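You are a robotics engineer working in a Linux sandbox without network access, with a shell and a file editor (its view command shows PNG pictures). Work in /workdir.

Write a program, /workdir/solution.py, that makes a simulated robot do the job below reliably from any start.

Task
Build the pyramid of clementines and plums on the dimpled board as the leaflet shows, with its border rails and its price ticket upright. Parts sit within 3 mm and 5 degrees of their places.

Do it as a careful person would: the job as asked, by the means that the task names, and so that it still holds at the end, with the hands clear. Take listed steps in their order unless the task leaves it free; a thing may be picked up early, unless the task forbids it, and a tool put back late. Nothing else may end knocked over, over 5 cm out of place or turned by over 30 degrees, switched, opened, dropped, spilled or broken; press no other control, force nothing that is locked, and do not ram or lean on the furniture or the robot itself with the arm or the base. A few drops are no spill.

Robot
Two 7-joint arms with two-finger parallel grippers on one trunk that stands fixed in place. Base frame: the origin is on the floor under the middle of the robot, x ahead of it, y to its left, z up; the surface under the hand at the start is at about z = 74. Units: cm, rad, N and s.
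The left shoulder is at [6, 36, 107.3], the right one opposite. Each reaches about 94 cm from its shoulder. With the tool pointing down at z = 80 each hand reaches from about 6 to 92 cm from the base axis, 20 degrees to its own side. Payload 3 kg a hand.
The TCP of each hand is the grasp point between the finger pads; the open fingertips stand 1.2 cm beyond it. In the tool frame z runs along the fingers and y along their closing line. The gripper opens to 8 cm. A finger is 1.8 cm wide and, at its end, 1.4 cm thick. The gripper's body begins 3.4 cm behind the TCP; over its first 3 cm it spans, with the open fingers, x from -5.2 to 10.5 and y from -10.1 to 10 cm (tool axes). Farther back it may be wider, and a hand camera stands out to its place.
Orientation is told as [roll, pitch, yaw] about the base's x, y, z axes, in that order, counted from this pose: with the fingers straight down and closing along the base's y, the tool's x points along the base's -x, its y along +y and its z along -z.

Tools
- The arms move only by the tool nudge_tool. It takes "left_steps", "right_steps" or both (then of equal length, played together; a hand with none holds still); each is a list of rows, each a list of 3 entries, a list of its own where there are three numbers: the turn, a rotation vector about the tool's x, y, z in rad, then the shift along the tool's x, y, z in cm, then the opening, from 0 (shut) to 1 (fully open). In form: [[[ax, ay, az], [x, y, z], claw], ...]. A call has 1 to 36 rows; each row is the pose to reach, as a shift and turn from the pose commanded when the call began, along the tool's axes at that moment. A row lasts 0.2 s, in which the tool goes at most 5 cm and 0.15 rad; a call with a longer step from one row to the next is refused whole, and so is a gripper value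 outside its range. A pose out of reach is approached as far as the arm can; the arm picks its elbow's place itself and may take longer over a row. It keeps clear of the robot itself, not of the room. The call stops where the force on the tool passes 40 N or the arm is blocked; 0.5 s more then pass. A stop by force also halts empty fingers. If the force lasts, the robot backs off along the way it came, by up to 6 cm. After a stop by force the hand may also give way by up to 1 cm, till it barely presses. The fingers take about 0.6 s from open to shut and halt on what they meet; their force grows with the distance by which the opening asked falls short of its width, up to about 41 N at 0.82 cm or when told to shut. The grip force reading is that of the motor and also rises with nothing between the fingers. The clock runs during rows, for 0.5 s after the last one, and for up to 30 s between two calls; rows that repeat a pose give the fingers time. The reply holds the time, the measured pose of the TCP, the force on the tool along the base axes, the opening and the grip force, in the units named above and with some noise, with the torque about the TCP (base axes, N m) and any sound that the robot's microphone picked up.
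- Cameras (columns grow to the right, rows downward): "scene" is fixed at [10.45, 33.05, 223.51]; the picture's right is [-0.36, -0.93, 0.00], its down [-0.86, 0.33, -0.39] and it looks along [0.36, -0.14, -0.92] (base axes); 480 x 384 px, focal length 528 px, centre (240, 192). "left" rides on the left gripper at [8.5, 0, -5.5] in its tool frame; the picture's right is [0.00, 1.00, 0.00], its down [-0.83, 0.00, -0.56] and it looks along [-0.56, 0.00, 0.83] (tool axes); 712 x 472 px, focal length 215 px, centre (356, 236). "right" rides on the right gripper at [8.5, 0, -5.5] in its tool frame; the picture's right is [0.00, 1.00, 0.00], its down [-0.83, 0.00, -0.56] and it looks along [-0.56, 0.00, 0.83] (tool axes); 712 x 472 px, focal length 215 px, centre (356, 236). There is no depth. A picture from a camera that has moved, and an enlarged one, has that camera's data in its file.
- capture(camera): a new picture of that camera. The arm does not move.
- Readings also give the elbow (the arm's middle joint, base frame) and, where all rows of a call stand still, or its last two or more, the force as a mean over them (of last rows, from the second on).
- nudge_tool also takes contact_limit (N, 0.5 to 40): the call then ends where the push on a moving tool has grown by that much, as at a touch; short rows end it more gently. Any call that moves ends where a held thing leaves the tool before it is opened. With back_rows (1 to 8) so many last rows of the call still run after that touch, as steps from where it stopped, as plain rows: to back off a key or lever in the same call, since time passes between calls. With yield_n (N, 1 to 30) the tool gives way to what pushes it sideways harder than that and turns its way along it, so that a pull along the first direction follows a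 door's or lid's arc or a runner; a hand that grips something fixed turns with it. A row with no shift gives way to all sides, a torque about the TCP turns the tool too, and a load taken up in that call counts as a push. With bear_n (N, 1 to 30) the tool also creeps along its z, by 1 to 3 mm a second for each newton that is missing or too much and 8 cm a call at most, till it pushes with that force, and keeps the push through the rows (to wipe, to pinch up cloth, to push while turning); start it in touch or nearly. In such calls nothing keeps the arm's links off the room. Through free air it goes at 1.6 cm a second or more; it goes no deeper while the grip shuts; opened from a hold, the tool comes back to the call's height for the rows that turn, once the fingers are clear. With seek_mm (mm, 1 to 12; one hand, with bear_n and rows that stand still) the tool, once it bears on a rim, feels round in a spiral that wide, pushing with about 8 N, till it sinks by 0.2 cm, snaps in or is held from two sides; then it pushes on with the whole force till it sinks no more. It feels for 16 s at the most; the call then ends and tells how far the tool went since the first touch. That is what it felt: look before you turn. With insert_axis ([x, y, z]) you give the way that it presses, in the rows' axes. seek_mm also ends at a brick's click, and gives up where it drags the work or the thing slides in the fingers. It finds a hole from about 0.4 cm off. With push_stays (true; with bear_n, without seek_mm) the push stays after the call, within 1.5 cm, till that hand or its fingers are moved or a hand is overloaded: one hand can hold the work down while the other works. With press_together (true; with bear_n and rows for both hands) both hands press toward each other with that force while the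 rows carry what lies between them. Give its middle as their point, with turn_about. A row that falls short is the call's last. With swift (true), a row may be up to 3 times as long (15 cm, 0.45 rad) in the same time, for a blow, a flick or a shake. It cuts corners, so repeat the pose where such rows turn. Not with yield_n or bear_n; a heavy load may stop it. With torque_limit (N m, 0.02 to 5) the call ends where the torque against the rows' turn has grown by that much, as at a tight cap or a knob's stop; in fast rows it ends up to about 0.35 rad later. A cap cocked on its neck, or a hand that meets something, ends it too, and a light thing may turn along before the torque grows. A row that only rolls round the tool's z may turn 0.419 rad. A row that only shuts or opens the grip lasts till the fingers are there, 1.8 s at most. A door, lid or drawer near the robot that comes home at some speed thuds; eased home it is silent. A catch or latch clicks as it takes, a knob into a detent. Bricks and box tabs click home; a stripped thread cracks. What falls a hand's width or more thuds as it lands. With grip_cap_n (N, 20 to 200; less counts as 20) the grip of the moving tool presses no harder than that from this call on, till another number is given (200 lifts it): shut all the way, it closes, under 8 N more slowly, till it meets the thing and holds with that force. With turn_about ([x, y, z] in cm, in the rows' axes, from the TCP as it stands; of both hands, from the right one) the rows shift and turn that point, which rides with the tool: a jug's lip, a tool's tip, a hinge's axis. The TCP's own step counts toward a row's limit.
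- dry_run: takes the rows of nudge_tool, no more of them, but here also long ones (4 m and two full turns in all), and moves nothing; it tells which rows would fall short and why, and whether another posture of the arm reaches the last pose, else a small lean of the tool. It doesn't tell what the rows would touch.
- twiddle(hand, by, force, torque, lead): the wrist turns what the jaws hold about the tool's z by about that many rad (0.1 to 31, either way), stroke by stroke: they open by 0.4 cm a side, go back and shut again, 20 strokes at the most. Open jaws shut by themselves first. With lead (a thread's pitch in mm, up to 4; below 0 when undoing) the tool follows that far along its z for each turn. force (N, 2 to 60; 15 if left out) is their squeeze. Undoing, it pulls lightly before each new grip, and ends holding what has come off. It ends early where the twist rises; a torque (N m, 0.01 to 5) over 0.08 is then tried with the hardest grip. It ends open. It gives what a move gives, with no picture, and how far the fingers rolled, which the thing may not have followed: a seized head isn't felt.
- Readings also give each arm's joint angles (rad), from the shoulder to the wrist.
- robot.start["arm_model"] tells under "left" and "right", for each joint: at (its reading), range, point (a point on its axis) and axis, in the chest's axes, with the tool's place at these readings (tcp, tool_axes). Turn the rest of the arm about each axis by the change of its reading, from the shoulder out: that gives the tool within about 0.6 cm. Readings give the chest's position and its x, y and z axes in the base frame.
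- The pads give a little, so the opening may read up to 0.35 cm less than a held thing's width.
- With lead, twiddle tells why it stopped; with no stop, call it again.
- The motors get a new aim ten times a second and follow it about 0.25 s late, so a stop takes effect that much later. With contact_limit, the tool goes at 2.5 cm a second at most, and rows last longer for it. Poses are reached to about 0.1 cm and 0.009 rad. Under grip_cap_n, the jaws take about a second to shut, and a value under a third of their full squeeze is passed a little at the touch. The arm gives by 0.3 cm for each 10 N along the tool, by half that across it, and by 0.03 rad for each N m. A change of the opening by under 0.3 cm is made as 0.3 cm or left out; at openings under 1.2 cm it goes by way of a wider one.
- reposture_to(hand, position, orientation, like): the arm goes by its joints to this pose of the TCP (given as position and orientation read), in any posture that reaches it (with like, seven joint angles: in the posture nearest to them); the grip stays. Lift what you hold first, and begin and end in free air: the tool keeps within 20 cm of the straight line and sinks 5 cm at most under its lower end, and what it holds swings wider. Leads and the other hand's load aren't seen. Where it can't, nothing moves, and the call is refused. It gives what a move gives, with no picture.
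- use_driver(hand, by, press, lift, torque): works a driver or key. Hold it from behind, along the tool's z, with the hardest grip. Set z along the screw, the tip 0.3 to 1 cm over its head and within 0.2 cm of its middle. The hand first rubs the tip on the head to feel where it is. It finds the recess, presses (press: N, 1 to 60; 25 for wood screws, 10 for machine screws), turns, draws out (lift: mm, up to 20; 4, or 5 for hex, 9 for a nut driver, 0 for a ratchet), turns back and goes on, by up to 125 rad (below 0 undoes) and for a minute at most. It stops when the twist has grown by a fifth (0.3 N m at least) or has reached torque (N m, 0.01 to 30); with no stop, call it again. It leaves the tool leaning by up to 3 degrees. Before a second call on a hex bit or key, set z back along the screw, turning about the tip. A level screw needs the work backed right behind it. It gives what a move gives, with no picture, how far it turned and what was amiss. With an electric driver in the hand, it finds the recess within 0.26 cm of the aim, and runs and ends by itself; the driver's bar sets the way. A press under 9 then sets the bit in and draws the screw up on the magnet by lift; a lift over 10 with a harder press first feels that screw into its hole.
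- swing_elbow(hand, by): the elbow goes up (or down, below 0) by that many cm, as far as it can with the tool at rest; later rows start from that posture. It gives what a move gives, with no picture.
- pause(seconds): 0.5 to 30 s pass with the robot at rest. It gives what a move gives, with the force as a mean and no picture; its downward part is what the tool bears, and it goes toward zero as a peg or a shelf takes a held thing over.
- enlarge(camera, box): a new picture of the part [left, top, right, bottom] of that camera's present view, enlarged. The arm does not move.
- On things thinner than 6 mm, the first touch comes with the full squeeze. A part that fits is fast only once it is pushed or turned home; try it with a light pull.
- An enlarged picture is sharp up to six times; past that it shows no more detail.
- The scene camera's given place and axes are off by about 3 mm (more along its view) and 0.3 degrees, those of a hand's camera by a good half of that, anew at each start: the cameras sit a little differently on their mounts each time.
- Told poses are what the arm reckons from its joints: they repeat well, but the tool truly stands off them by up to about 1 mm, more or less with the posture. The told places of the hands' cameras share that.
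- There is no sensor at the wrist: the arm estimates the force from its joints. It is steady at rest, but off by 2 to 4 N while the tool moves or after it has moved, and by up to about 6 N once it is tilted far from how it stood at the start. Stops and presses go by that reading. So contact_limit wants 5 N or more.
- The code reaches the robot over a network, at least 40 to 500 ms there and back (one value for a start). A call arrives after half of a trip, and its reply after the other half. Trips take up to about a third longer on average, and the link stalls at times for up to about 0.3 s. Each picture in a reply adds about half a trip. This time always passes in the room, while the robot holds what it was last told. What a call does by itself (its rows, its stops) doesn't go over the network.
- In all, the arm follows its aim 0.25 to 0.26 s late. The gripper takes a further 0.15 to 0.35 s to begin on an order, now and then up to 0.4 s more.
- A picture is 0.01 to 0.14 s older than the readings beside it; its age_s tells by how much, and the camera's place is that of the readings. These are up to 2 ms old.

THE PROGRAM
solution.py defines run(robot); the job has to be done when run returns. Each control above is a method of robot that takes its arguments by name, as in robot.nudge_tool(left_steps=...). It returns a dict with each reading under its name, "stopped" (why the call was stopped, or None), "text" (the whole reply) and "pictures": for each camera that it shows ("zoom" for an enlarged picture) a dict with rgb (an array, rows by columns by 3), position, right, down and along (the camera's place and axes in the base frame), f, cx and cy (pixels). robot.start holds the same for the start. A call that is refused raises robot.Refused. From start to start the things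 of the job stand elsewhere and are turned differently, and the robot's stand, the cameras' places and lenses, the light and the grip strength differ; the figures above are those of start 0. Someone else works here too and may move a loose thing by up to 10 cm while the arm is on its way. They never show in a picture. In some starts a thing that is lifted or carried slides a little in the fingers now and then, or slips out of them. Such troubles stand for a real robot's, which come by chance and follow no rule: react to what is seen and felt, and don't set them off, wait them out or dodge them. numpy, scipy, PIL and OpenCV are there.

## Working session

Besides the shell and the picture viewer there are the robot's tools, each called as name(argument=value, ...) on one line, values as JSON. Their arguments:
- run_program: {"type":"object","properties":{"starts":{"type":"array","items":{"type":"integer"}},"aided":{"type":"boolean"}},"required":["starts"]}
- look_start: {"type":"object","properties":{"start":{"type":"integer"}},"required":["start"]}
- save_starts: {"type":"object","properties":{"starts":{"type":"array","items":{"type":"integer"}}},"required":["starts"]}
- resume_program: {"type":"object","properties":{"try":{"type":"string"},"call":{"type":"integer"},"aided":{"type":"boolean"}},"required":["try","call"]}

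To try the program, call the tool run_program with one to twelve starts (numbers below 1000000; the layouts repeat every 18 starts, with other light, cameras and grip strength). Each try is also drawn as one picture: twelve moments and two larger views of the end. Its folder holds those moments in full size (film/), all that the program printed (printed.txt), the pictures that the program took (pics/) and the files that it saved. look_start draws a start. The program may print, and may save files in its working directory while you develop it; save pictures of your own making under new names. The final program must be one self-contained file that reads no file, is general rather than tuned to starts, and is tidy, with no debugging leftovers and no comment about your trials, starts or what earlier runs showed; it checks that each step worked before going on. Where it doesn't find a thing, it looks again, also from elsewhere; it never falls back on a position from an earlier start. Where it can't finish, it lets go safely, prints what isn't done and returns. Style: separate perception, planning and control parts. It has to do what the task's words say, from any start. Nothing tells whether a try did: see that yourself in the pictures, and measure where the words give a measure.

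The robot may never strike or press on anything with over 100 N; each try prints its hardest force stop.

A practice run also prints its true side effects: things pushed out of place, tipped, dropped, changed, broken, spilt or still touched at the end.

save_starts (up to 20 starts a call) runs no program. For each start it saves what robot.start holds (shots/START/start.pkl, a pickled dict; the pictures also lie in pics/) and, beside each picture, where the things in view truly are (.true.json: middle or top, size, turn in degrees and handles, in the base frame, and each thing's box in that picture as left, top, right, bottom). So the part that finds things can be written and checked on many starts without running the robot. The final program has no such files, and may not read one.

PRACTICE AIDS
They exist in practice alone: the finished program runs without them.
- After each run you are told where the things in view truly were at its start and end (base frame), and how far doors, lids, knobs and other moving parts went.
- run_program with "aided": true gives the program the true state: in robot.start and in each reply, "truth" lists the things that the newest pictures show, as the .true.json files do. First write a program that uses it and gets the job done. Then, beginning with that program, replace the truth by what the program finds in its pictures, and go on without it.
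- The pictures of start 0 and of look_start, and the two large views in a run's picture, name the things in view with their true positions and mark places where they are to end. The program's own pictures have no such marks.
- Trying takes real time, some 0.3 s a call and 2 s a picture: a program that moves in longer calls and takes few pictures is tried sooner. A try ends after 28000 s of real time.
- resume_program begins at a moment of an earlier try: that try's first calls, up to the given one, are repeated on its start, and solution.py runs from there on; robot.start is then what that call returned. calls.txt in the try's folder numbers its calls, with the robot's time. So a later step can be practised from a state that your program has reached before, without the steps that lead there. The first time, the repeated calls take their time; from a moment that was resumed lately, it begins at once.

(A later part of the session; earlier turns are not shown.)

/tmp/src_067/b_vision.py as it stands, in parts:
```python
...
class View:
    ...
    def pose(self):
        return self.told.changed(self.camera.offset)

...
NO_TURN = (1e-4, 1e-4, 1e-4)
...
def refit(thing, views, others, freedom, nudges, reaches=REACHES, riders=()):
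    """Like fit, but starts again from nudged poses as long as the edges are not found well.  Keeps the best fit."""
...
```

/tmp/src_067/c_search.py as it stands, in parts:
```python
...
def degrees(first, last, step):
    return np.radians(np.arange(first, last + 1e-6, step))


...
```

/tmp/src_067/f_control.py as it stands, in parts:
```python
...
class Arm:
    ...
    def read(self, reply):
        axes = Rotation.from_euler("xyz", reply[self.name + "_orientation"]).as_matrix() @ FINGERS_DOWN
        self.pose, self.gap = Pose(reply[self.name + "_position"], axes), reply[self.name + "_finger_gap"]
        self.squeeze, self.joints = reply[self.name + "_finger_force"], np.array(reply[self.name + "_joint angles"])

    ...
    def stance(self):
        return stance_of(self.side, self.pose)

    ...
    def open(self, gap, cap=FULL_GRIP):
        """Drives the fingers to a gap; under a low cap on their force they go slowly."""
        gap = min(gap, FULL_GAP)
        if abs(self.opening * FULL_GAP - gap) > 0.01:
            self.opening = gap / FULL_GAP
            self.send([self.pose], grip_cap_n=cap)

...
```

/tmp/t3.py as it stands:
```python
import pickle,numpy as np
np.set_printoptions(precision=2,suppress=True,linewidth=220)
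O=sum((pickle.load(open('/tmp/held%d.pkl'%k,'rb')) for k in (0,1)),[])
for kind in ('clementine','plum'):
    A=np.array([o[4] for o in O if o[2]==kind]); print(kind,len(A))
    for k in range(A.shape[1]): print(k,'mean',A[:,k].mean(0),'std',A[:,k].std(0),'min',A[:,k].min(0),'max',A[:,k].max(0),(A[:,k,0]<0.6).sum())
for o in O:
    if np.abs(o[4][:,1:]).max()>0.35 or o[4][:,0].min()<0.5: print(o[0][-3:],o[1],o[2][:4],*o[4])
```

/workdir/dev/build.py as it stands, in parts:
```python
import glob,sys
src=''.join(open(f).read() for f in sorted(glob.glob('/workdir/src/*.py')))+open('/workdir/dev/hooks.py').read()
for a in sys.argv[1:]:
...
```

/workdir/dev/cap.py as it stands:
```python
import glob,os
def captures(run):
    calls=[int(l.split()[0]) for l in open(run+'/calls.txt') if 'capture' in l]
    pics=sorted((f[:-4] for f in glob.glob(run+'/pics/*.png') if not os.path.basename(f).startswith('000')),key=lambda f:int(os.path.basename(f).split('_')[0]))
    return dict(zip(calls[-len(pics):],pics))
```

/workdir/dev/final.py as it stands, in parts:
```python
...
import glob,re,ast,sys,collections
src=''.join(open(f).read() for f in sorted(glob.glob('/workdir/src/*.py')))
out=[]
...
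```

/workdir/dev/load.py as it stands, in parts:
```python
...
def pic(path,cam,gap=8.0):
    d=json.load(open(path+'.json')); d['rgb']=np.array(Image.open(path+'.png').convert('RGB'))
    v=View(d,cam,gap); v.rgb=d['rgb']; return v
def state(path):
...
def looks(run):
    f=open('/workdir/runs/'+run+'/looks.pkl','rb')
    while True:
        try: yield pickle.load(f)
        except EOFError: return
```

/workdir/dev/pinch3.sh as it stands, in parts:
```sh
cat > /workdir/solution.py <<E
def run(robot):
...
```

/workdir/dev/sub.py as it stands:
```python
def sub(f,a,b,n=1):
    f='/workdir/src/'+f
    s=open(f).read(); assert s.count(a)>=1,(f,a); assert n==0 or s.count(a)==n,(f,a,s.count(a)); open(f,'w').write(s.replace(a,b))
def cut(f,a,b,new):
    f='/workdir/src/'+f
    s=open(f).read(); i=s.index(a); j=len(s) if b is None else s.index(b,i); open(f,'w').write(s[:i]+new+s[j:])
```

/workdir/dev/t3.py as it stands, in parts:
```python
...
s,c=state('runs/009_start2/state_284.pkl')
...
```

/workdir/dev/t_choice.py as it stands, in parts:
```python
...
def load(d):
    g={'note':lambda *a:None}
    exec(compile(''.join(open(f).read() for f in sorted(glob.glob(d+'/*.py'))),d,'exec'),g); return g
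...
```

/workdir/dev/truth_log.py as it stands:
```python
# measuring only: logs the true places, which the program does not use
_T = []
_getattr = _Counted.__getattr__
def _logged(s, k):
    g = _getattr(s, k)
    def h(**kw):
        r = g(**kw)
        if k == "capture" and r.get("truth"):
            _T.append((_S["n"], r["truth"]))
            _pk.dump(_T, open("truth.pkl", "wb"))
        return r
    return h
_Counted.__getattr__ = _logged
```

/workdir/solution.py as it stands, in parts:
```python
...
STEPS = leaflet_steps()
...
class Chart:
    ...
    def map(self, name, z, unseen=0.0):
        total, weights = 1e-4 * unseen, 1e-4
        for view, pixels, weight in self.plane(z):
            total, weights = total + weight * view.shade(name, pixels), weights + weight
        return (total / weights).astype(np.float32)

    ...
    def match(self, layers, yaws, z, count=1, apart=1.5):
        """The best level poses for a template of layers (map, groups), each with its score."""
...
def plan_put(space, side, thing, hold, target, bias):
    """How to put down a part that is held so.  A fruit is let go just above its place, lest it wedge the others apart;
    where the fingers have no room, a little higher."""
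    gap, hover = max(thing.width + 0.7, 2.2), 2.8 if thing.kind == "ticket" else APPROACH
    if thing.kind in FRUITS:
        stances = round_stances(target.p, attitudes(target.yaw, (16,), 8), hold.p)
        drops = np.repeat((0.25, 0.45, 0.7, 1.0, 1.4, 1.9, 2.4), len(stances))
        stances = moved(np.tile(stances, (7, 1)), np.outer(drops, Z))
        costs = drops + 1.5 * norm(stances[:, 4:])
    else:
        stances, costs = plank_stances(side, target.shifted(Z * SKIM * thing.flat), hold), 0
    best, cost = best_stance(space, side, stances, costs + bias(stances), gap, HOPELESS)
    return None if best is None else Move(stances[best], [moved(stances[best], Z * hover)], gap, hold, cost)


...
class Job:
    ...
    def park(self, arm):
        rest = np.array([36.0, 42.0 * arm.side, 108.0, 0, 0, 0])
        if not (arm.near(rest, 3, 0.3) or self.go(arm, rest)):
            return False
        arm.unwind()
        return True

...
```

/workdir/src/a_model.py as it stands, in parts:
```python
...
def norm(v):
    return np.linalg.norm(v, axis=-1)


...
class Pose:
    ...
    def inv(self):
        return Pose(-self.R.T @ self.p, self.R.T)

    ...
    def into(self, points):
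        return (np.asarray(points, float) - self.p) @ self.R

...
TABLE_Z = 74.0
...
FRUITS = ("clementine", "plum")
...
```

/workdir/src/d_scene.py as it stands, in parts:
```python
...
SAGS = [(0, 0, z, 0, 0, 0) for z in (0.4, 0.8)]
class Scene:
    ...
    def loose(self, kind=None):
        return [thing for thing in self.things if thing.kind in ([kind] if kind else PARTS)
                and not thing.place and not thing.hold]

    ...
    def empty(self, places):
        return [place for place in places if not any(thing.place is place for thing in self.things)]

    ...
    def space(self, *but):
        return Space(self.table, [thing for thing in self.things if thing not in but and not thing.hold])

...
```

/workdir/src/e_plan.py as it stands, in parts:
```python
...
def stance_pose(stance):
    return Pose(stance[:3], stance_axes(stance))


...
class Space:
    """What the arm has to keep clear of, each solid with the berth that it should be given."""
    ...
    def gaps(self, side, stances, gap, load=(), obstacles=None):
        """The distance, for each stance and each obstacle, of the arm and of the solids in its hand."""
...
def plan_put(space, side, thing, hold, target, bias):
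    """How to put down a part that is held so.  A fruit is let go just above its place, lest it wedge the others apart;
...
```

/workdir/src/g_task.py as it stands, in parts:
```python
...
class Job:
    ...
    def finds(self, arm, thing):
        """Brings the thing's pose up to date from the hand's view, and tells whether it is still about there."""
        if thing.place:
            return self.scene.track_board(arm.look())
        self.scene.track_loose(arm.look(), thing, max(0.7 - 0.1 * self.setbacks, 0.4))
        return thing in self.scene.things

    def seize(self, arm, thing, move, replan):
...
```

```bash
cd /workdir && cat > /tmp/t2.py <<'E'
exec(open('/workdir/dev/load.py').read())
import sys,os
sys.path.insert(0,'/workdir/dev')
from cap import captures
def note(*a): pass
out=[]
runs=sorted(os.path.basename(r) for r in glob.glob('/workdir/runs/070_*'))[int(sys.argv[1])::2]
for run in runs:
    C=captures('/workdir/runs/'+run); T=dict(pickle.load(open('/workdir/runs/'+run+'/truth.pkl','rb')))
    for d in looks(run):
        held=[(t,h) for t,h in zip(d['things'],d['holds']) if h]
        if not held or held[0][0][0] not in FRUITS or d['n'] not in C: continue
        pickle.dump(d,open('/tmp/_s%s.pkl'%sys.argv[1],'wb')); s,cams=state('/tmp/_s%s.pkl'%sys.argv[1])
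        for t,h in zip(s.things,d['holds']): t.hold=h and Pose(*h)
        v=pic(C[d['n']],cams[d['arm']],d['gap'])
        t=[t for t in s.things if t.hold][0]; h0=t.hold; row=[]
        tr=[x['centre'] for x in T.get(d['n'],[]) if x['name']==t.kind and norm(np.array(x['centre'])-v.tool.p)<2.5]
        if not tr: continue
        true=v.tool.into(tr[0])
        row.append([1,*(h0.p-true)])
        for free in ((0.3,0.1,0.3),(0.15,0.1,0.3),(0.08,0.1,0.3),(0.04,0.05,0.3)):
            t.pose=v.tool@h0
            sup=refit(t,[v],s.things,free+NO_TURN,SAGS,(0.9,0.5,0.3,0.15))
            row.append([sup,*((v.tool.inv()@t.pose).p-true)])
        out.append((run,d['n'],t.kind,h0.p,np.array(row)))
pickle.dump(out,open('/tmp/held%s.pkl'%sys.argv[1],'wb'))
E
(python3 /tmp/t2.py 0 & python3 /tmp/t2.py 1; wait); python3 /tmp/t3.py; grep -n "def best_stance" -A22 src/e_plan.py; grep -n "def crowding" -B32 -A22 src/e_plan.py
```

```text
clementine 122
0 mean [ 1.    0.07  0.   -0.1 ] std [0.   0.13 0.07 0.1 ] min [ 1.   -0.24 -0.18 -0.5 ] max [1.   0.43 0.16 0.22] 0
1 mean [ 0.84 -0.02  0.01  0.03] std [0.09 0.09 0.08 0.07] min [ 0.57 -0.3  -0.22 -0.11] max [1.   0.23 0.2  0.48] 3
2 mean [ 0.83 -0.01  0.01  0.02] std [0.09 0.09 0.08 0.06] min [ 0.57 -0.18 -0.22 -0.13] max [1.   0.24 0.2  0.15] 2
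3 mean [0.8  0.01 0.01 0.01] std [0.09 0.1  0.08 0.07] min [ 0.57 -0.17 -0.23 -0.18] max [1.   0.27 0.2  0.18] 5
4 mean [ 0.75  0.05  0.01 -0.01] std [0.13 0.12 0.07 0.07] min [ 0.32 -0.22 -0.2  -0.35] max [1.   0.41 0.17 0.14] 17
plum 12
0 mean [ 1.   -0.01 -0.01 -0.01] std [0.   0.19 0.06 0.13] min [ 1.   -0.33 -0.11 -0.17] max [1.   0.35 0.08 0.22] 0
1 mean [ 0.87 -0.06 -0.01  0.06] std [0.04 0.11 0.06 0.05] min [ 0.8  -0.19 -0.12 -0.07] max [0.97 0.15 0.12 0.13] 0
2 mean [ 0.87 -0.05 -0.01  0.05] std [0.05 0.12 0.06 0.05] min [ 0.8  -0.2  -0.12 -0.08] max [1.   0.19 0.12 0.13] 0
3 mean [ 0.84 -0.03 -0.01  0.04] std [0.05 0.14 0.07 0.07] min [ 0.76 -0.25 -0.12 -0.1 ] max [0.94 0.27 0.14 0.13] 0
4 mean [ 0.79 -0.02 -0.02  0.04] std [0.06 0.17 0.05 0.08] min [ 0.69 -0.32 -0.12 -0.12] max [0.89 0.31 0.06 0.17] 0
360 202 clem [ 1.    0.08 -0.04 -0.11] [ 0.81 -0.17 -0.03  0.09] [ 0.81 -0.14 -0.04  0.08] [ 0.72 -0.09 -0.04  0.05] [ 0.38  0.07 -0.04 -0.  ]
371 123 clem [ 1.    0.4  -0.03 -0.13] [ 0.96  0.15 -0.03 -0.01] [ 0.93  0.17 -0.03 -0.02] [ 0.88  0.23 -0.03 -0.05] [ 0.46  0.39 -0.03 -0.11]
371 154 clem [ 1.    0.32  0.   -0.19] [ 0.83  0.07 -0.04 -0.03] [ 0.83  0.09 -0.05 -0.04] [ 0.75  0.17 -0.08 -0.09] [ 0.43  0.31 -0.06 -0.13]
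371 204 clem [ 1.    0.22  0.01 -0.08] [ 0.67 -0.3   0.03  0.48] [ 0.61  0.16  0.06 -0.04] [ 0.61  0.17  0.07 -0.05] [ 0.57  0.19  0.05 -0.06]
373 153 clem [ 1.    0.08  0.06 -0.19] [ 0.85 -0.17  0.06  0.06] [ 0.85 -0.16  0.07  0.04] [ 0.89 -0.1   0.08  0.  ] [ 0.42  0.06  0.08 -0.06]
373 185 clem [ 1.    0.17  0.12 -0.5 ] [ 0.84  0.09  0.16 -0.07] [ 0.84  0.1   0.16 -0.08] [ 0.84  0.12  0.16 -0.09] [ 0.81  0.15  0.13 -0.11]
375 164 clem [ 1.    0.3   0.11 -0.27] [ 0.68  0.05  0.14 -0.11] [ 0.65  0.07  0.15 -0.13] [ 0.59  0.15  0.17 -0.18] [ 0.49  0.28  0.1  -0.35]
370 146 clem [ 1.    0.33  0.06 -0.17] [0.81 0.08 0.08 0.02] [0.74 0.11 0.08 0.  ] [ 0.69  0.17  0.08 -0.03] [ 0.4   0.32  0.06 -0.09]
370 177 clem [ 1.    0.08 -0.01 -0.39] [ 0.8  -0.01  0.01 -0.01] [ 0.8   0.    0.01 -0.02] [ 0.8   0.02  0.02 -0.03] [ 0.77  0.05 -0.   -0.05]
372 169 clem [ 1.    0.43 -0.   -0.17] [ 0.89  0.15 -0.02  0.06] [ 0.89  0.19 -0.03  0.02] [ 0.63  0.27 -0.06 -0.05] [ 0.32  0.41  0.   -0.11]
200:def best_stance(space, side, stances, costs, gap, bound=np.inf):
201-    """The index and cost of the best stance under the bound, with the room on the way in and out counted in."""
202-    stations = [(stances, 1.0), (drawn_back(stances, APPROACH), 0.4), (moved(stances, Z * APPROACH), 0.3),
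203-                (drawn_back(stances, APPROACH / 2), 0.2)]
204-    costs = costs + np.max([strain(side, station) for station, _ in stations], axis=0)
205-    best, order = None, np.argsort(costs)
206-    for first in range(0, len(order), 32):
207-        batch = order[first:first + 32]
208-        for station, weight in stations:
209-            batch = batch[costs[batch] < bound]
210-            if len(batch):
211-                costs[batch] += weight * space.crowding(side, station[batch], gap)
212-        if len(batch) and costs[batch].min() < bound:
213-            best = batch[np.argmin(costs[batch])]
214-            bound = costs[best]
215-    return best, bound
216-
217-
218-def preference(now, failed=(), weight=1):
219-    """The cost of stances: for turning away from the present one, and for being like those that failed."""
220-    def cost(stances):
221-        change = norm(stances[:, 3:] - now[3:])
222-        likeness = sum(ramp(norm((stances - stance) * [0.1, 0.1, 0.1, 1, 2, 2]), 0.7, 0.2) for stance in failed)
39-    """Stances from just after a up to b."""
40-    count = int(max(norm(b[:3] - a[:3]) / step, norm(b[3:] - a[3:]) / turn_step)) + 1
41-    return a + np.outer(np.arange(1, count + 1) / count, b - a)
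42-
43-
44-def arm_balls(side, stances):
45-    """The wrist's middle, and the centres and radii of balls that cover the wrist and the forearm."""
46-    tcp, along = stances[:, :3], stance_axes(stances)[:, :, 2]
47-    ahead = unit((tcp - WRIST_BACK * along - SHOULDER * [1, side, 1]) * [1, 1, 0])
48-    forearm = unit(ahead - 0.5 * Z)
49-    across = unit(forearm - along * (forearm * along).sum(-1, keepdims=True))
50-    wrist, inwards = tcp - WRIST_BACK * along - WRIST_ASIDE * across, side * np.cross(along, across)
51-    balls = [(tcp - back * along, 4.6) for back in (12.5, 15, 17.5, 20, 23, 26)]
52-    balls += [(wrist + 4.4 * across, 5.0), (wrist, 5.6), (wrist + 4 * inwards, 5.6), (wrist + 8 * inwards, 5.4),
53-              (wrist + 7 * inwards - 7 * forearm, 5.0), (wrist - 16 * forearm, 7.0)]
54-    return wrist, np.stack([centre for centre, _ in balls], 1), np.array([radius for _, radius in balls])
55-
56-
57-def ease(side, stances):
58-    """1 or more where the arm is at ease, falling to 0 at the end of its reach."""
59-    stretch = norm(arm_balls(side, stances)[0] - SHOULDER * [1, side, 1])
60-    twist = side * (stances[:, 3] - bearing(side, stances))
61-    return np.min([(stretch - STRETCH[0]) / 3, (STRETCH[1] - stretch) / 2,
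62-                   (twist - WRIST_TURN[0]) / 0.3, (WRIST_TURN[1] - twist) / 0.3], axis=0)
63-
64-
65-def strain(side, stances):
66-    """The cost of being near the end of the reach.  It rises steeply there, so that plans leave room for corrections."""
67-    spare = ease(side, stances)
68-    return np.where(spare < -0.25, np.inf, ramp(spare, 1, 0) + 4 * ramp(spare, 0.25, -0.25))
69-
70-
71:def crowding_of(share):
72-    """0 with a full share of the berth, growing as it shrinks, and fast once a touch is likely."""
73-    return 5 * np.maximum(1 - share, 0) ** 2 + 60 * np.maximum(0.15 - share, 0)
74-
75-
76-class Space:
77-    """What the arm has to keep clear of, each solid with the berth that it should be given."""
78-
79-    FAR = 4.0
80-
81-    def __init__(self, table, things):
82-        depth, width = TABLE_HALF
83-        room = [(Box.span(both(99), both(99), (-9, 0)), 1.4), (Box.span((depth, 99), both(99), (0, 99)), 1.4)]
84-        for side in (-1, 1):
85-            room += [(Box.span((-depth - 15, depth), (side * (width + 2), side * 99), (0, 12)), 1.6),
86-                     (Box.span((depth - 16, depth), (side * (width + 1), side * 99), (0, 30)), 1.6)]
87-        self.obstacles = [(solid.placed(table.pose), berth) for solid, berth in room]
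88-        for thing in things:
89-            berth = 1.6 if thing.kind == "leaflet" else 0.5 if thing.place or thing.kind == "board" else 0.9
90-            self.obstacles += [(solid, berth) for solid in thing.solids]
91-        self.table, self.things = table, things
92-        self.leaflet = next(thing for thing in things if thing.kind == "leaflet")
93-
94-    def gaps(self, side, stances, gap, load=(), obstacles=None):
95-        """The distance, for each stance and each obstacle, of the arm and of the solids in its hand."""
96-        boxes = finger_solids(gap) + HAND_BODY + HAND_FITTINGS + [part for part in load if isinstance(part, Box)]
97-        parts = boxes + [part for part in load if isinstance(part, Ball)]
98-        wire = np.concatenate([box.wire(0.7) for box in boxes])
99-        tcp, axes = stances[:, :3], stance_axes(stances)
100-        _, centres, radii = arm_balls(side, stances)
101-        middle = tcp - 5 * axes[:, :, 2]
102-        span = norm(wire + 5 * Z).max() + self.FAR
103-        gaps = []
104-        for solid, _ in obstacles or self.obstacles:
105-            least = np.minimum((solid.distance(centres) - radii).min(1), self.FAR)
106-            near = solid.distance(middle) < span
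107-            if near.any():
108-                probes, radius = solid.probes()
109-                probes = (probes - tcp[near, None]) @ axes[near]
110-                found = [part.distance(probes).min(1) - radius for part in parts]
111-                if isinstance(solid, Box):
112-                    turned = axes[near].transpose(0, 2, 1)
113-                    found.append(solid.distance(tcp[near, None] + wire @ turned).min(1))
114-                    found += [solid.distance(tcp[near] + ball.centre @ turned) - ball.radius for ball in parts[len(boxes):]]
115-                least[near] = np.minimum(least[near], np.min(found, axis=0))
116-            gaps.append(least)
117-        return np.stack(gaps, 1)
118-
119:    def crowding(self, side, stances, gap, load=()):
120-        return crowding_of((self.gaps(side, stances, gap, load) / [berth for _, berth in self.obstacles]).min(1))
121-
122-    def near_wall(self, side, a, b, gap, load=()):
123-        return self.gaps(side, between(a, b, 1.5, 0.1), gap, load, self.obstacles[1:2]).min() < 2.0
124-
125-    def route(self, side, start, goal, gap, load=()):
126-        """Stances that lead to the goal over the things on the table, or None."""
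127-        goods = Box.span(both(99), both(99), (0, 5.7)).placed(self.table.pose)
128-        obstacles = self.obstacles + [(goods, 0.3)]
129-        berths = 1.0 + np.array([berth for _, berth in obstacles])
130-        ends = np.array([start, goal])
131-        end_gaps = self.gaps(side, ends, gap, load, obstacles)
132-        nodes = np.concatenate([ends, self.detours(side, start), self.detours(side, goal)])
133-        nodes = nodes[np.isfinite(strain(side, nodes)) | (np.arange(len(nodes)) < 2)]
134-        costs = norm((nodes[:, None] - nodes) * [1, 1, 1.3, 8, 15, 15]) + 0.5
135-
136-        def shortfall(stances):
137-            gaps = self.gaps(side, stances, gap, load, obstacles)
138-            way = norm(stances[:, None, :3] - ends[:, :3])[..., None]
139-            wanted = np.minimum(berths, (end_gaps + 0.12 * way - 0.1).min(1))
140-            needed = np.minimum(0.3 * berths, (np.minimum(end_gaps, 0.5) + 0.04 * way - 0.15).min(1))
141-            return np.where((gaps < needed).any(1), np.inf, np.maximum(wanted - gaps, 0).max(1))
```

```bash
cd /workdir && for r in runs/070_*; do echo $r $(grep "== placed 13" $r/log.txt | head -1 | cut -c1-12) $(grep -h "put \[.*7.27\]" $r/log.txt | sed 's/.*7.27\] \[//; s/\] yaw/ /' | awk '{print $3"/"$4}'); done; sed -n 1,25p dev/hooks.py | grep -n RESTORE
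```

```text
runs/070_start360 [271 612] == 81.99/87 82./87 82./-2 82.53/42
runs/070_start370 [246 562] == 82./0 81.98/90 82./0 82.45/-44
runs/070_start371 [263 546] == 81.99/-3 82.02/86 81.98/-3 82.46/41
runs/070_start372 [256 524] == 81.99/-2 82./88 81.96/-1 82.59/43
runs/070_start373 [240 478] == 82.05/4 82.05/94 82.01/4 82.49/-40
runs/070_start374 [241 481] == 82.04/-1 82./87 82.01/177 82.45/42
runs/070_start375 [257 617] == 82.06/3 82./92 82.02/2 82.47/-42
runs/070_start376 [265 570] == 82./0 81.92/90 82./0 82.41/45
runs/070_start377 [262 582] == 81.96/2 81.96/92 81.94/2 82.38/47
runs/070_start378 [245 513] == 81.99/87 82.02/87 82./-2 82.51/42
runs/070_start380 [248 608] == 82./-2 81.99/87 82.01/-2 82.45/-47
runs/070_start383 [267 526] == 81.97/-1 81.99/88 82.07/178 82.62/43
7:RESTORE = None
```

```bash
cd /workdir && cat > dev/mk_exp.py <<'E'
import glob,re,sys,pickle
S={}
for r in sorted(glob.glob('/workdir/runs/070_*')):
    l=[l for l in open(r+'/log.txt') if '== placed 13' in l][0]; n,t=map(int,re.match(r'\[(\d+) (\d+)',l).groups())
    S[t]=open(r+'/state_%03d.pkl'%n,'rb').read()
src=''.join(open(f).read() for f in sorted(glob.glob('/workdir/src/*.py')))
src=src.replace("(0.25, 0.45, 0.7, 1.0, 1.4, 1.9, 2.4)",sys.argv[1])
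src=src.replace('0.5 if thing.place or thing.kind == "board" else 0.9','%s if thing.place and thing.kind in FRUITS else 0.5 if thing.place or thing.kind == "board" else 0.9'%sys.argv[2])
src+=open('/workdir/dev/hooks.py').read()+open('/workdir/dev/truth_log.py').read()+'''
_STATES=%r
_run2=run
del STEPS[-1]
Job.inspect=lambda self: self.arms[0].robot.capture(camera="scene") if self.park(self.arms[0]) else None
Job.finish=lambda self: None
def run(robot):
    global RESTORE
    RESTORE=_STATES[min(_STATES,key=lambda t:abs(t-robot.start["t"]))]
    _run2(robot)
'''%S
compile(src,'s','exec'); open('/workdir/solution.py','w').write(src)
E
python3 dev/mk_exp.py "(0.1, 0.25, 0.42, 0.7, 1.4, 1.9, 2.4)" 0.2
```

```text
(no output)
```

resume_program(try="070_start360", call=271, aided=true)

```text
start 360: the program ran to its end; ended at 834 s after 90 calls; force stops 2, the hardest at 40 N; side effects: none; picture: runs/071_start360/film.png
truly, at the start (base frame, cm): dimpled display board middle [62.3, 8.2, 76.7], turned -93.0 degrees; green border rail middle [51.6, -25.6, 75.4], turned -84.0 degrees; green border rail middle [57.9, -22.1, 75.4], turned -88.0 degrees; white border rail middle [62.2, -21.4, 75.4], turned -89.0 degrees; white border rail middle [66.4, -21.7, 75.4], turned -90.0 degrees; clementine middle [57.0, 46.2, 77.1], turned -161.0 degrees; clementine middle [57.0, 39.4, 77.1], turned -160.0 degrees; clementine middle [48.3, 40.0, 76.4], turned 46.0 degrees; clementine middle [48.5, 27.6, 76.4], turned -134.0 degrees; clementine middle [63.8, 46.2, 77.1], turned -71.0 degrees; clementine middle [48.9, 48.0, 76.4], turned 1.0 degrees; clementine middle [63.7, 32.6, 77.1], turned 57.0 degrees; clementine middle [63.8, 25.8, 77.1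], turned -74.0 degrees; clementine middle [71.9, 56.8, 76.4], turned -7.0 degrees; clementine middle [89.5, 33.1, 76.4], turned 53.0 degrees; plum middle [85.9, -21.3, 76.4], turned -134.0 degrees
truly, at the end (base frame, cm): dimpled display board middle [59.9, 8.2, 76.7], turned -92.0 degrees; green border rail middle [51.8, 8.6, 77.6], turned 88.0 degrees; green border rail middle [70.6, 7.7, 77.6], turned -92.0 degrees; white border rail middle [60.8, -1.2, 77.6], turned -2.0 degrees; white border rail middle [61.5, 17.5, 77.6], turned 177.0 degrees; clementine middle [55.7, 14.1, 78.4], turned -160.0 degrees; clementine middle [66.8, 8.0, 78.3], turned -101.0 degrees; clementine middle [55.3, 2.8, 78.3], turned -28.0 degrees; clementine middle [61.0, 2.5, 78.3], turned 163.0 degrees; clementine middle [61.2, 8.3, 78.3], turned -74.0 degrees; clementine middle [66.5, 2.4, 78.3], turned -6.0 degrees; clementine middle [61.4, 13.8, 78.3], turned 51.0 degrees; clementine middle [55.6, 8.4, 78.3], turned -45.0 degrees; clementine middle [67.1, 13.6, 78.3], turned -15.0 degrees; clementine middle [61.1, 8.3, 84.1], turned 25.0 degrees; plum middle [64.2, 10.9, 81.3], turned -140.0 degrees
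The pyramid is built.
SUMMARY 361 calls 833 s
```

resume_program(try="070_start378", call=245, aided=true)

```text
start 378: the program ran to its end; ended at 741 s after 104 calls; force stops 0; side effects: none; picture: runs/072_start378/film.png
truly, at the start (base frame, cm): dimpled display board middle [62.3, 8.2, 76.7], turned -93.0 degrees; green border rail middle [51.6, -25.6, 75.4], turned -84.0 degrees; green border rail middle [57.9, -22.1, 75.4], turned -88.0 degrees; white border rail middle [62.2, -21.4, 75.4], turned -89.0 degrees; white border rail middle [66.4, -21.7, 75.4], turned -90.0 degrees; clementine middle [57.0, 46.2, 77.1], turned -161.0 degrees; clementine middle [57.0, 39.4, 77.1], turned -160.0 degrees; clementine middle [48.3, 40.0, 76.4], turned 46.0 degrees; clementine middle [48.5, 27.6, 76.4], turned -134.0 degrees; clementine middle [63.8, 46.2, 77.1], turned -71.0 degrees; clementine middle [48.9, 48.0, 76.4], turned 1.0 degrees; clementine middle [63.7, 32.6, 77.1], turned 57.0 degrees; clementine middle [63.8, 25.8, 77.1], turned -74.0 degrees; clementine middle [71.9, 56.8, 76.4], turned -7.0 degrees; clementine middle [89.5, 33.1, 76.4], turned 53.0 degrees; plum middle [85.9, -21.3, 76.4], turned -134.0 degrees
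truly, at the end (base frame, cm): dimpled display board middle [59.9, 8.2, 76.7], turned -92.0 degrees; green border rail middle [51.8, 8.5, 77.6], turned -92.0 degrees; green border rail middle [70.6, 7.8, 77.6], turned -92.0 degrees; white border rail middle [61.6, 17.5, 77.6], turned 177.0 degrees; white border rail middle [60.9, -1.2, 77.6], turned -3.0 degrees; clementine middle [55.8, 14.0, 78.3], turned -155.0 degrees; clementine middle [66.9, 7.9, 78.3], turned -102.0 degrees; clementine middle [55.4, 2.8, 78.4], turned -38.0 degrees; clementine middle [61.0, 2.5, 78.3], turned 134.0 degrees; clementine middle [61.2, 8.2, 78.3], turned -73.0 degrees; clementine middle [66.6, 2.3, 78.3], turned 4.0 degrees; clementine middle [61.4, 13.8, 78.3], turned 53.0 degrees; clementine middle [55.7, 8.3, 78.3], turned -106.0 degrees; clementine middle [67.2, 13.5, 78.3], turned -9.0 degrees; clementine middle [61.2, 8.3, 84.3], turned 28.0 degrees; plum middle [64.2, 10.9, 81.3], turned -146.0 degrees
The pyramid is built.
SUMMARY 349 calls 739 s
```

resume_program(try="070_start376", call=265, aided=true)

```text
start 376: the program ran to its end; ended at 789 s after 93 calls; force stops 0; side effects: none; picture: runs/073_start376/film.png
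truly, at the start (base frame, cm): dimpled display board middle [59.5, 1.0, 76.7], turned -90.0 degrees; green border rail middle [57.2, -28.9, 75.4], turned -98.0 degrees; green border rail middle [51.9, -32.6, 75.4], turned -89.0 degrees; white border rail middle [43.5, -3.0, 75.4], turned -92.0 degrees; white border rail middle [62.6, -28.6, 75.4], turned -91.0 degrees; clementine middle [56.4, 52.4, 76.4], turned 8.0 degrees; clementine middle [46.3, 35.3, 76.4], turned 24.0 degrees; clementine middle [52.0, 27.6, 77.1], turned 95.0 degrees; clementine middle [52.0, 20.8, 77.1], turned 13.0 degrees; clementine middle [58.7, 41.2, 77.1], turned -71.0 degrees; clementine middle [42.6, 17.8, 76.4], turned -40.0 degrees; clementine middle [82.3, 37.9, 76.4], turned -8.0 degrees; clementine middle [82.5, 30.8, 76.4], turned -94.0 degrees; clementine middle [46.6, 50.2, 76.4], turned -21.0 degrees; clementine middle [70.3, 53.3, 76.4], turned 0.0 degrees; plum middle [74.9, -47.6, 76.4], turned 87.0 degrees
truly, at the end (base frame, cm): dimpled display board middle [55.5, 1.0, 76.7], turned -89.0 degrees; green border rail middle [47.4, 1.0, 77.6], turned -89.0 degrees; green border rail middle [66.2, 1.2, 77.6], turned 91.0 degrees; white border rail middle [56.7, 10.4, 77.6], turned -179.0 degrees; white border rail middle [56.9, -8.3, 77.6], turned -179.0 degrees; clementine middle [56.9, 1.1, 78.3], turned 9.0 degrees; clementine middle [56.8, -4.7, 78.3], turned 97.0 degrees; clementine middle [56.7, 6.6, 78.3], turned -107.0 degrees; clementine middle [51.1, 6.6, 78.3], turned -8.0 degrees; clementine middle [51.2, 1.0, 78.3], turned -42.0 degrees; clementine middle [56.9, 1.1, 84.2], turned -6.0 degrees; clementine middle [62.5, -4.5, 78.3], turned -79.0 degrees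; clementine middle [51.2, -4.6, 78.3], turned -25.0 degrees; clementine middle [62.4, 6.7, 78.3], turned -8.0 degrees; plum middle [59.6, 4.0, 81.4], turned -3.0 degrees; plum middle [53.9, 3.8, 81.3], turned -4.0 degrees
The pyramid is built.
SUMMARY 358 calls 788 s
```

resume_program(try="070_start372", call=256, aided=true)

```text
start 372: the program ran to its end; ended at 708 s after 85 calls; force stops 0; side effects: none; picture: runs/074_start372/film.png
truly, at the start (base frame, cm): dimpled display board middle [51.6, 10.5, 76.7], turned -92.0 degrees; green border rail middle [39.0, -14.9, 75.4], turned -100.0 degrees; green border rail middle [47.0, -16.2, 75.4], turned -91.0 degrees; white border rail middle [52.0, -17.0, 75.4], turned -86.0 degrees; white border rail middle [57.8, -37.9, 75.4], turned -96.0 degrees; clementine middle [62.1, 63.2, 76.4], turned -109.0 degrees; clementine middle [43.1, 57.1, 76.4], turned -80.0 degrees; clementine middle [77.1, 46.8, 76.4], turned -151.0 degrees; clementine middle [40.7, 32.6, 76.4], turned -83.0 degrees; clementine middle [51.6, 61.7, 76.4], turned -68.0 degrees; clementine middle [39.4, 42.2, 76.4], turned 101.0 degrees; clementine middle [54.3, 36.9, 77.1], turned 56.0 degrees; clementine middle [54.3, 30.1, 77.1], turned -74.0 degrees; clementine middle [77.5, 57.1, 76.4], turned -159.0 degrees; clementine middle [61.1, 43.7, 77.1], turned -90.0 degrees; plum middle [58.7, -12.2, 76.4], turned 11.0 degrees
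truly, at the end (base frame, cm): dimpled display board middle [49.7, 10.6, 76.7], turned -92.0 degrees; green border rail middle [41.6, 10.9, 77.6], turned -92.0 degrees; green border rail middle [60.3, 10.2, 77.6], turned -92.0 degrees; white border rail middle [50.7, 1.1, 77.6], turned -2.0 degrees; white border rail middle [51.3, 19.9, 77.6], turned 178.0 degrees; clementine middle [51.0, 10.6, 84.2], turned -169.0 degrees; clementine middle [45.6, 16.4, 78.3], turned -78.0 degrees; clementine middle [51.1, 10.5, 78.3], turned 180.0 degrees; clementine middle [50.8, 4.9, 78.3], turned -143.0 degrees; clementine middle [56.8, 16.0, 78.3], turned -74.0 degrees; clementine middle [45.2, 5.0, 78.4], turned 72.0 degrees; clementine middle [51.2, 16.2, 78.3], turned 53.0 degrees; clementine middle [45.4, 10.7, 78.3], turned -45.0 degrees; clementine middle [56.4, 4.7, 78.3], turned -111.0 degrees; clementine middle [56.6, 10.3, 78.3], turned -34.0 degrees; plum middle [48.1, 7.8, 81.4], turned 5.0 degrees
The pyramid is built.
SUMMARY 341 calls 708 s
```

```bash
cd /workdir && grep -h -E "put|lowered|!" runs/07[1-4]_*/log.txt | cut -c1-110 | head -30; python3 - <<'E'
exec(open('/workdir/dev/sub.py').read())
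sub('e_plan.py',"(0.25, 0.45, 0.7, 1.0, 1.4, 1.9, 2.4)","(0.2, 0.45, 0.7, 1.0, 1.4, 1.9, 2.4)")
sub('e_plan.py','''            berth = 1.6 if thing.kind == "leaflet" else 0.5 if thing.place or thing.kind == "board" else 0.9
''','''            if thing.place:
                berth = 0.3 if thing.kind in FRUITS else 0.5
            else:
                berth = {"leaflet": 1.6, "board": 0.5}.get(thing.kind, 0.9)
''')
E
cat > /tmp/t5.py <<'E'
exec(open('/workdir/dev/load.py').read())
import re
def note(*a): pass
for run in ('070_start360','070_start372','070_start377'):
  for f in sorted(glob.glob('/workdir/runs/%s/state_*.pkl'%run)):
    s,_=state(f); 
    pl=None
    for step in STEPS:
        if s.empty(step): pl=min(s.empty(step),key=lambda p:s.board.pose.out(p.pose.p)[0]); break
    if not pl or pl.kind not in FRUITS: continue
    t=s.loose(pl.kind)[0]; t.hold=Pose((0,0,0.5)); side=-1 if pl.kind=='plum' else 1
    m=plan_put(s.space(),side,t,t.hold,s.board.pose@pl.pose,lambda st:0*st[:,0])
    print('%s %.2f/%d/%.2f'%(pl.kind[0],(stance_pose(m.stance)@t.hold).p[2]-TABLE_Z-pl.pose.p[2],np.degrees(norm(m.stance[4:])),Space.gaps(s.space(),side,m.stance[None],m.gap).min()),end='  ')
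  print()
E
python3 /tmp/t5.py
```

```text
[278 635]  put [ 2.8  -2.8   7.27] [58.2   5.42 81.84] yaw 87 lean [0. 0.] gap 5.6 hold [0.  0.  0.5] cost 0.3
[291 664]  put [-2.8  -2.8   7.27] [58.53 11.07 81.87] yaw 87 lean [0. 0.] gap 5.6 hold [0.  0.  0.5] cost 0.1
[310 704]  put [2.8  2.8  7.27] [63.9   5.25 81.86] yaw -2 lean [0. 0.] gap 5.6 hold [0.  0.  0.5] cost 0.40
[329 751]  put [-2.8   2.8   7.27] [64.12 10.79 82.25] yaw 42 lean [0. 0.] gap 5.6 hold [-0.04  0.    0.57] co
[351 810]  put [ 0.    0.   10.22] [60.91  8.17 84.99] yaw -2 lean [0. 0.] gap 5.6 hold [-0.3  0.   0.7] cost 
[253 536]  put [ 2.8  -2.8   7.27] [58.26  5.35 81.84] yaw 87 lean [0. 0.] gap 5.6 hold [0.  0.  0.5] cost 0.3
[268 565]  put [-2.8  -2.8   7.27] [58.62 11.06 81.84] yaw 87 lean [0. 0.] gap 5.6 hold [0.  0.  0.5] cost 0.1
[289 604]  put [2.8  2.8  7.27] [63.98  5.19 81.87] yaw -2 lean [0. 0.] gap 5.6 hold [0.  0.  0.5] cost 0.40
[310 649]  put [-2.8   2.8   7.27] [64.25 10.78 82.23] yaw 42 lean [0. 0.] gap 5.6 hold [-0.04  0.    0.57] co
[338 718]  put [ 0.    0.   10.22] [61.02  8.13 85.  ] yaw -2 lean [0. 0.] gap 5.6 hold [-0.3  0.   0.7] cost 
[274 596]  put [-2.8  -2.8   7.27] [53.98  3.83 81.85] yaw 0 lean [0. 0.] gap 5.6 hold [0.  0.  0.5] cost 0.10
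[291 628]  put [ 2.8  -2.8   7.27] [53.88 -1.65 81.77] yaw 90 lean [0. 0.] gap 5.6 hold [0.  0.  0.5] cost 0.4
[309 664]  put [-2.8   2.8   7.27] [59.43  4.03 81.84] yaw 0 lean [0. 0.] gap 5.6 hold [0.  0.  0.5] cost 0.49
[331 711]  put [2.8  2.8  7.27] [59.58 -1.57 82.12] yaw 45 lean [0. 0.] gap 5.6 hold [-0.03  0.    0.56] cost 
[347 763]  put [ 0.    0.   10.22] [56.69  1.21 84.76] yaw 0 lean [0. 0.] gap 5.6 hold [0.  0.  0.5] cost 0.10
[264 545]  put [ 2.8  -2.8   7.27] [47.85  7.93 81.84] yaw -2 lean [0. 0.] gap 5.6 hold [0.  0.  0.5] cost 0.1
[279 574]  put [-2.8  -2.8   7.27] [48.21 13.34 81.86] yaw 88 lean [0. 0.] gap 5.6 hold [0.  0.  0.5] cost 0.4
[296 609]  put [2.8  2.8  7.27] [53.57  7.5  81.8 ] yaw -1 lean [0. 0.] gap 5.6 hold [0.  0.  0.5] cost 0.42
[314 650]  put [-2.8   2.8   7.27] [53.62 13.09 82.31] yaw 43 lean [0. 0.] gap 5.6 hold [-0.1   0.    0.64] co
[331 687]  put [ 0.    0.   10.22] [50.9  10.44 84.81] yaw -1 lean [0. 0.] gap 5.6 hold [0.  0.  0.5] cost 0.4
c 0.21/0/0.69  c 0.17/0/1.56  c 0.19/0/1.56  c 0.19/0/1.56  c 0.94/16/0.38  c 0.98/16/0.38  c 0.21/0/0.49  c 1.36/16/0.49  c 1.36/16/0.49  p 0.17/0/0.59  p 0.19/0/0.59  p 0.19/0/0.59  p 0.69/0/0.43  c 0.19/0/0.59  
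c 0.18/0/0.69  c 0.23/0/1.56  c 0.24/0/1.56  c 0.24/0/0.69  c 1.00/16/0.38  c 1.01/16/0.38  c 0.22/0/0.49  c 1.41/16/0.49  c 1.49/16/0.49  p 0.17/0/0.59  p 0.18/0/0.59  p 0.15/0/0.59  p 0.68/0/0.43  c 0.19/0/0.59  
c 0.29/0/0.69  c 0.19/0/1.56  c 0.19/0/1.56  c 0.13/0/1.56  c 0.92/16/0.38  c 1.00/16/0.38  c 0.13/0/0.49  c 1.33/16/0.49  c 1.37/16/0.49  p 0.14/0/0.59  p 0.14/0/0.59  p 0.13/0/0.59  p 0.61/0/0.43  c 0.13/0/0.59  
```

```bash
cd /workdir && python3 - <<'E'
exec(open('/workdir/dev/sub.py').read())
sub('e_plan.py',"(0.2, 0.45, 0.7, 1.0, 1.4, 1.9, 2.4)","(0.2, 0.55, 0.75, 1.0, 1.4, 1.9, 2.4)")
E
python3 /tmp/t5.py; cat dev/final.py; python3 dev/final.py && wc solution.py && rm -rf bak/src_075 && cp -r src bak/src_075 && cp solution.py bak/final_075.py; grep -n -E "note|trace\(self, re|checkpoint|restore" solution.py
```

```text
c 0.21/0/0.69  c 0.17/0/0.69  c 0.19/0/0.69  c 0.19/0/1.56  c 0.94/16/0.38  c 0.98/16/0.38  c 0.21/0/0.49  c 1.36/16/0.49  c 1.36/16/0.49  p 0.17/0/0.59  p 0.19/0/0.59  p 0.19/0/0.59  p 0.54/0/0.28  c 0.19/0/0.59  
c 0.18/0/1.56  c 0.23/0/0.69  c 0.24/0/1.56  c 0.24/0/0.69  c 1.00/16/0.38  c 1.01/16/0.38  c 0.22/0/0.49  c 1.41/16/0.49  c 1.49/16/0.49  p 0.17/0/0.59  p 0.18/0/0.59  p 0.15/0/0.59  p 0.53/0/0.28  c 0.19/0/0.59  
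c 0.29/0/0.69  c 0.19/0/1.56  c 0.19/0/1.56  c 0.13/0/1.56  c 0.92/16/0.38  c 1.00/16/0.38  c 0.13/0/0.49  c 1.33/16/0.49  c 1.37/16/0.49  p 0.14/0/0.59  p 0.14/0/0.59  p 0.13/0/0.59  p 0.46/0/0.28  c 0.13/0/0.59  
"""src/ without the development hooks -> solution.py"""
import glob,re,ast,sys,collections
src=''.join(open(f).read() for f in sorted(glob.glob('/workdir/src/*.py')))
out=[]
for l in src.split('\n'):
    s=l.strip()
    if re.match(r'(if .*: )?note\(',s) or s.startswith(('trace(self','checkpoint(')): continue
    if s in ('known = len(self.things)','change = self.board.pose.inv() @ pose','change = (view.tool @ thing.hold).inv() @ thing.pose'): continue
    out.append(l)
src='\n'.join(out)
a='        if not restore(job):\n            job.survey()\n'; assert a in src
src=src.replace(a,'        job.survey()\n')
assert not re.search(r'\b(note|show|restore|checkpoint)\(',src)
tree=ast.parse(src)
loads=collections.Counter([n.id for n in ast.walk(tree) if isinstance(n,ast.Name) and isinstance(n.ctx,ast.Load)]+[n.attr for n in ast.walk(tree) if isinstance(n,ast.Attribute) and isinstance(n.ctx,ast.Load)])
defs=[n.name for n in ast.walk(tree) if isinstance(n,(ast.FunctionDef,ast.ClassDef))]
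defs+=[n.id for t in tree.body if isinstance(t,ast.Assign) for n in ast.walk(t) if isinstance(n,ast.Name) and isinstance(n.ctx,ast.Store)]
defs+=[n.attr for n in ast.walk(tree) if isinstance(n,ast.Attribute) and isinstance(n.ctx,ast.Store)]
defs+=[(a.asname or a.name) for t in tree.body if isinstance(t,(ast.Import,ast.ImportFrom)) for a in t.names]
print('unused:',sorted({d for d in defs if not loads[d] and not d.startswith('__')}))
import builtins
glob_names=set(defs)|set(dir(builtins))
for f in ast.walk(tree):
    if isinstance(f,ast.FunctionDef):
        st={n.id for n in ast.walk(f) if isinstance(n,ast.Name) and isinstance(n.ctx,ast.Store)}|{n.arg for n in ast.walk(f) if isinstance(n,ast.arg)}
        ld={n.id for n in ast.walk(f) if isinstance(n,ast.Name) and isinstance(n.ctx,ast.Load)}
        u=st-ld-{'_','self'}
        if u: print('unused local',f.name,u)
for top in tree.body:
    for f in ([top] if isinstance(top,ast.FunctionDef) else top.body if isinstance(top,ast.ClassDef) else []):
        if isinstance(f,ast.FunctionDef):
            st={n.id for n in ast.walk(f) if isinstance(n,ast.Name) and isinstance(n.ctx,ast.Store)}|{n.arg for n in ast.walk(f) if isinstance(n,ast.arg)}|{n.name for n in ast.walk(f) if isinstance(n,(ast.FunctionDef,ast.ExceptHandler))}
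            u={n.id for n in ast.walk(f) if isinstance(n,ast.Name) and isinstance(n.ctx,ast.Load)}-st-glob_names
            if u: print('UNDEFINED',f.name,u)
L=src.split('\n'); print(len(L),'lines; over 130:',[(i+1,len(l)) for i,l in enumerate(L) if len(l)>130])
compile(src,'s','exec'); open('/workdir/solution.py','w').write(src)
unused: ['run']
unused local probes {'step'}
2326 lines; over 130: []
  2325  14357 117893 solution.py
```

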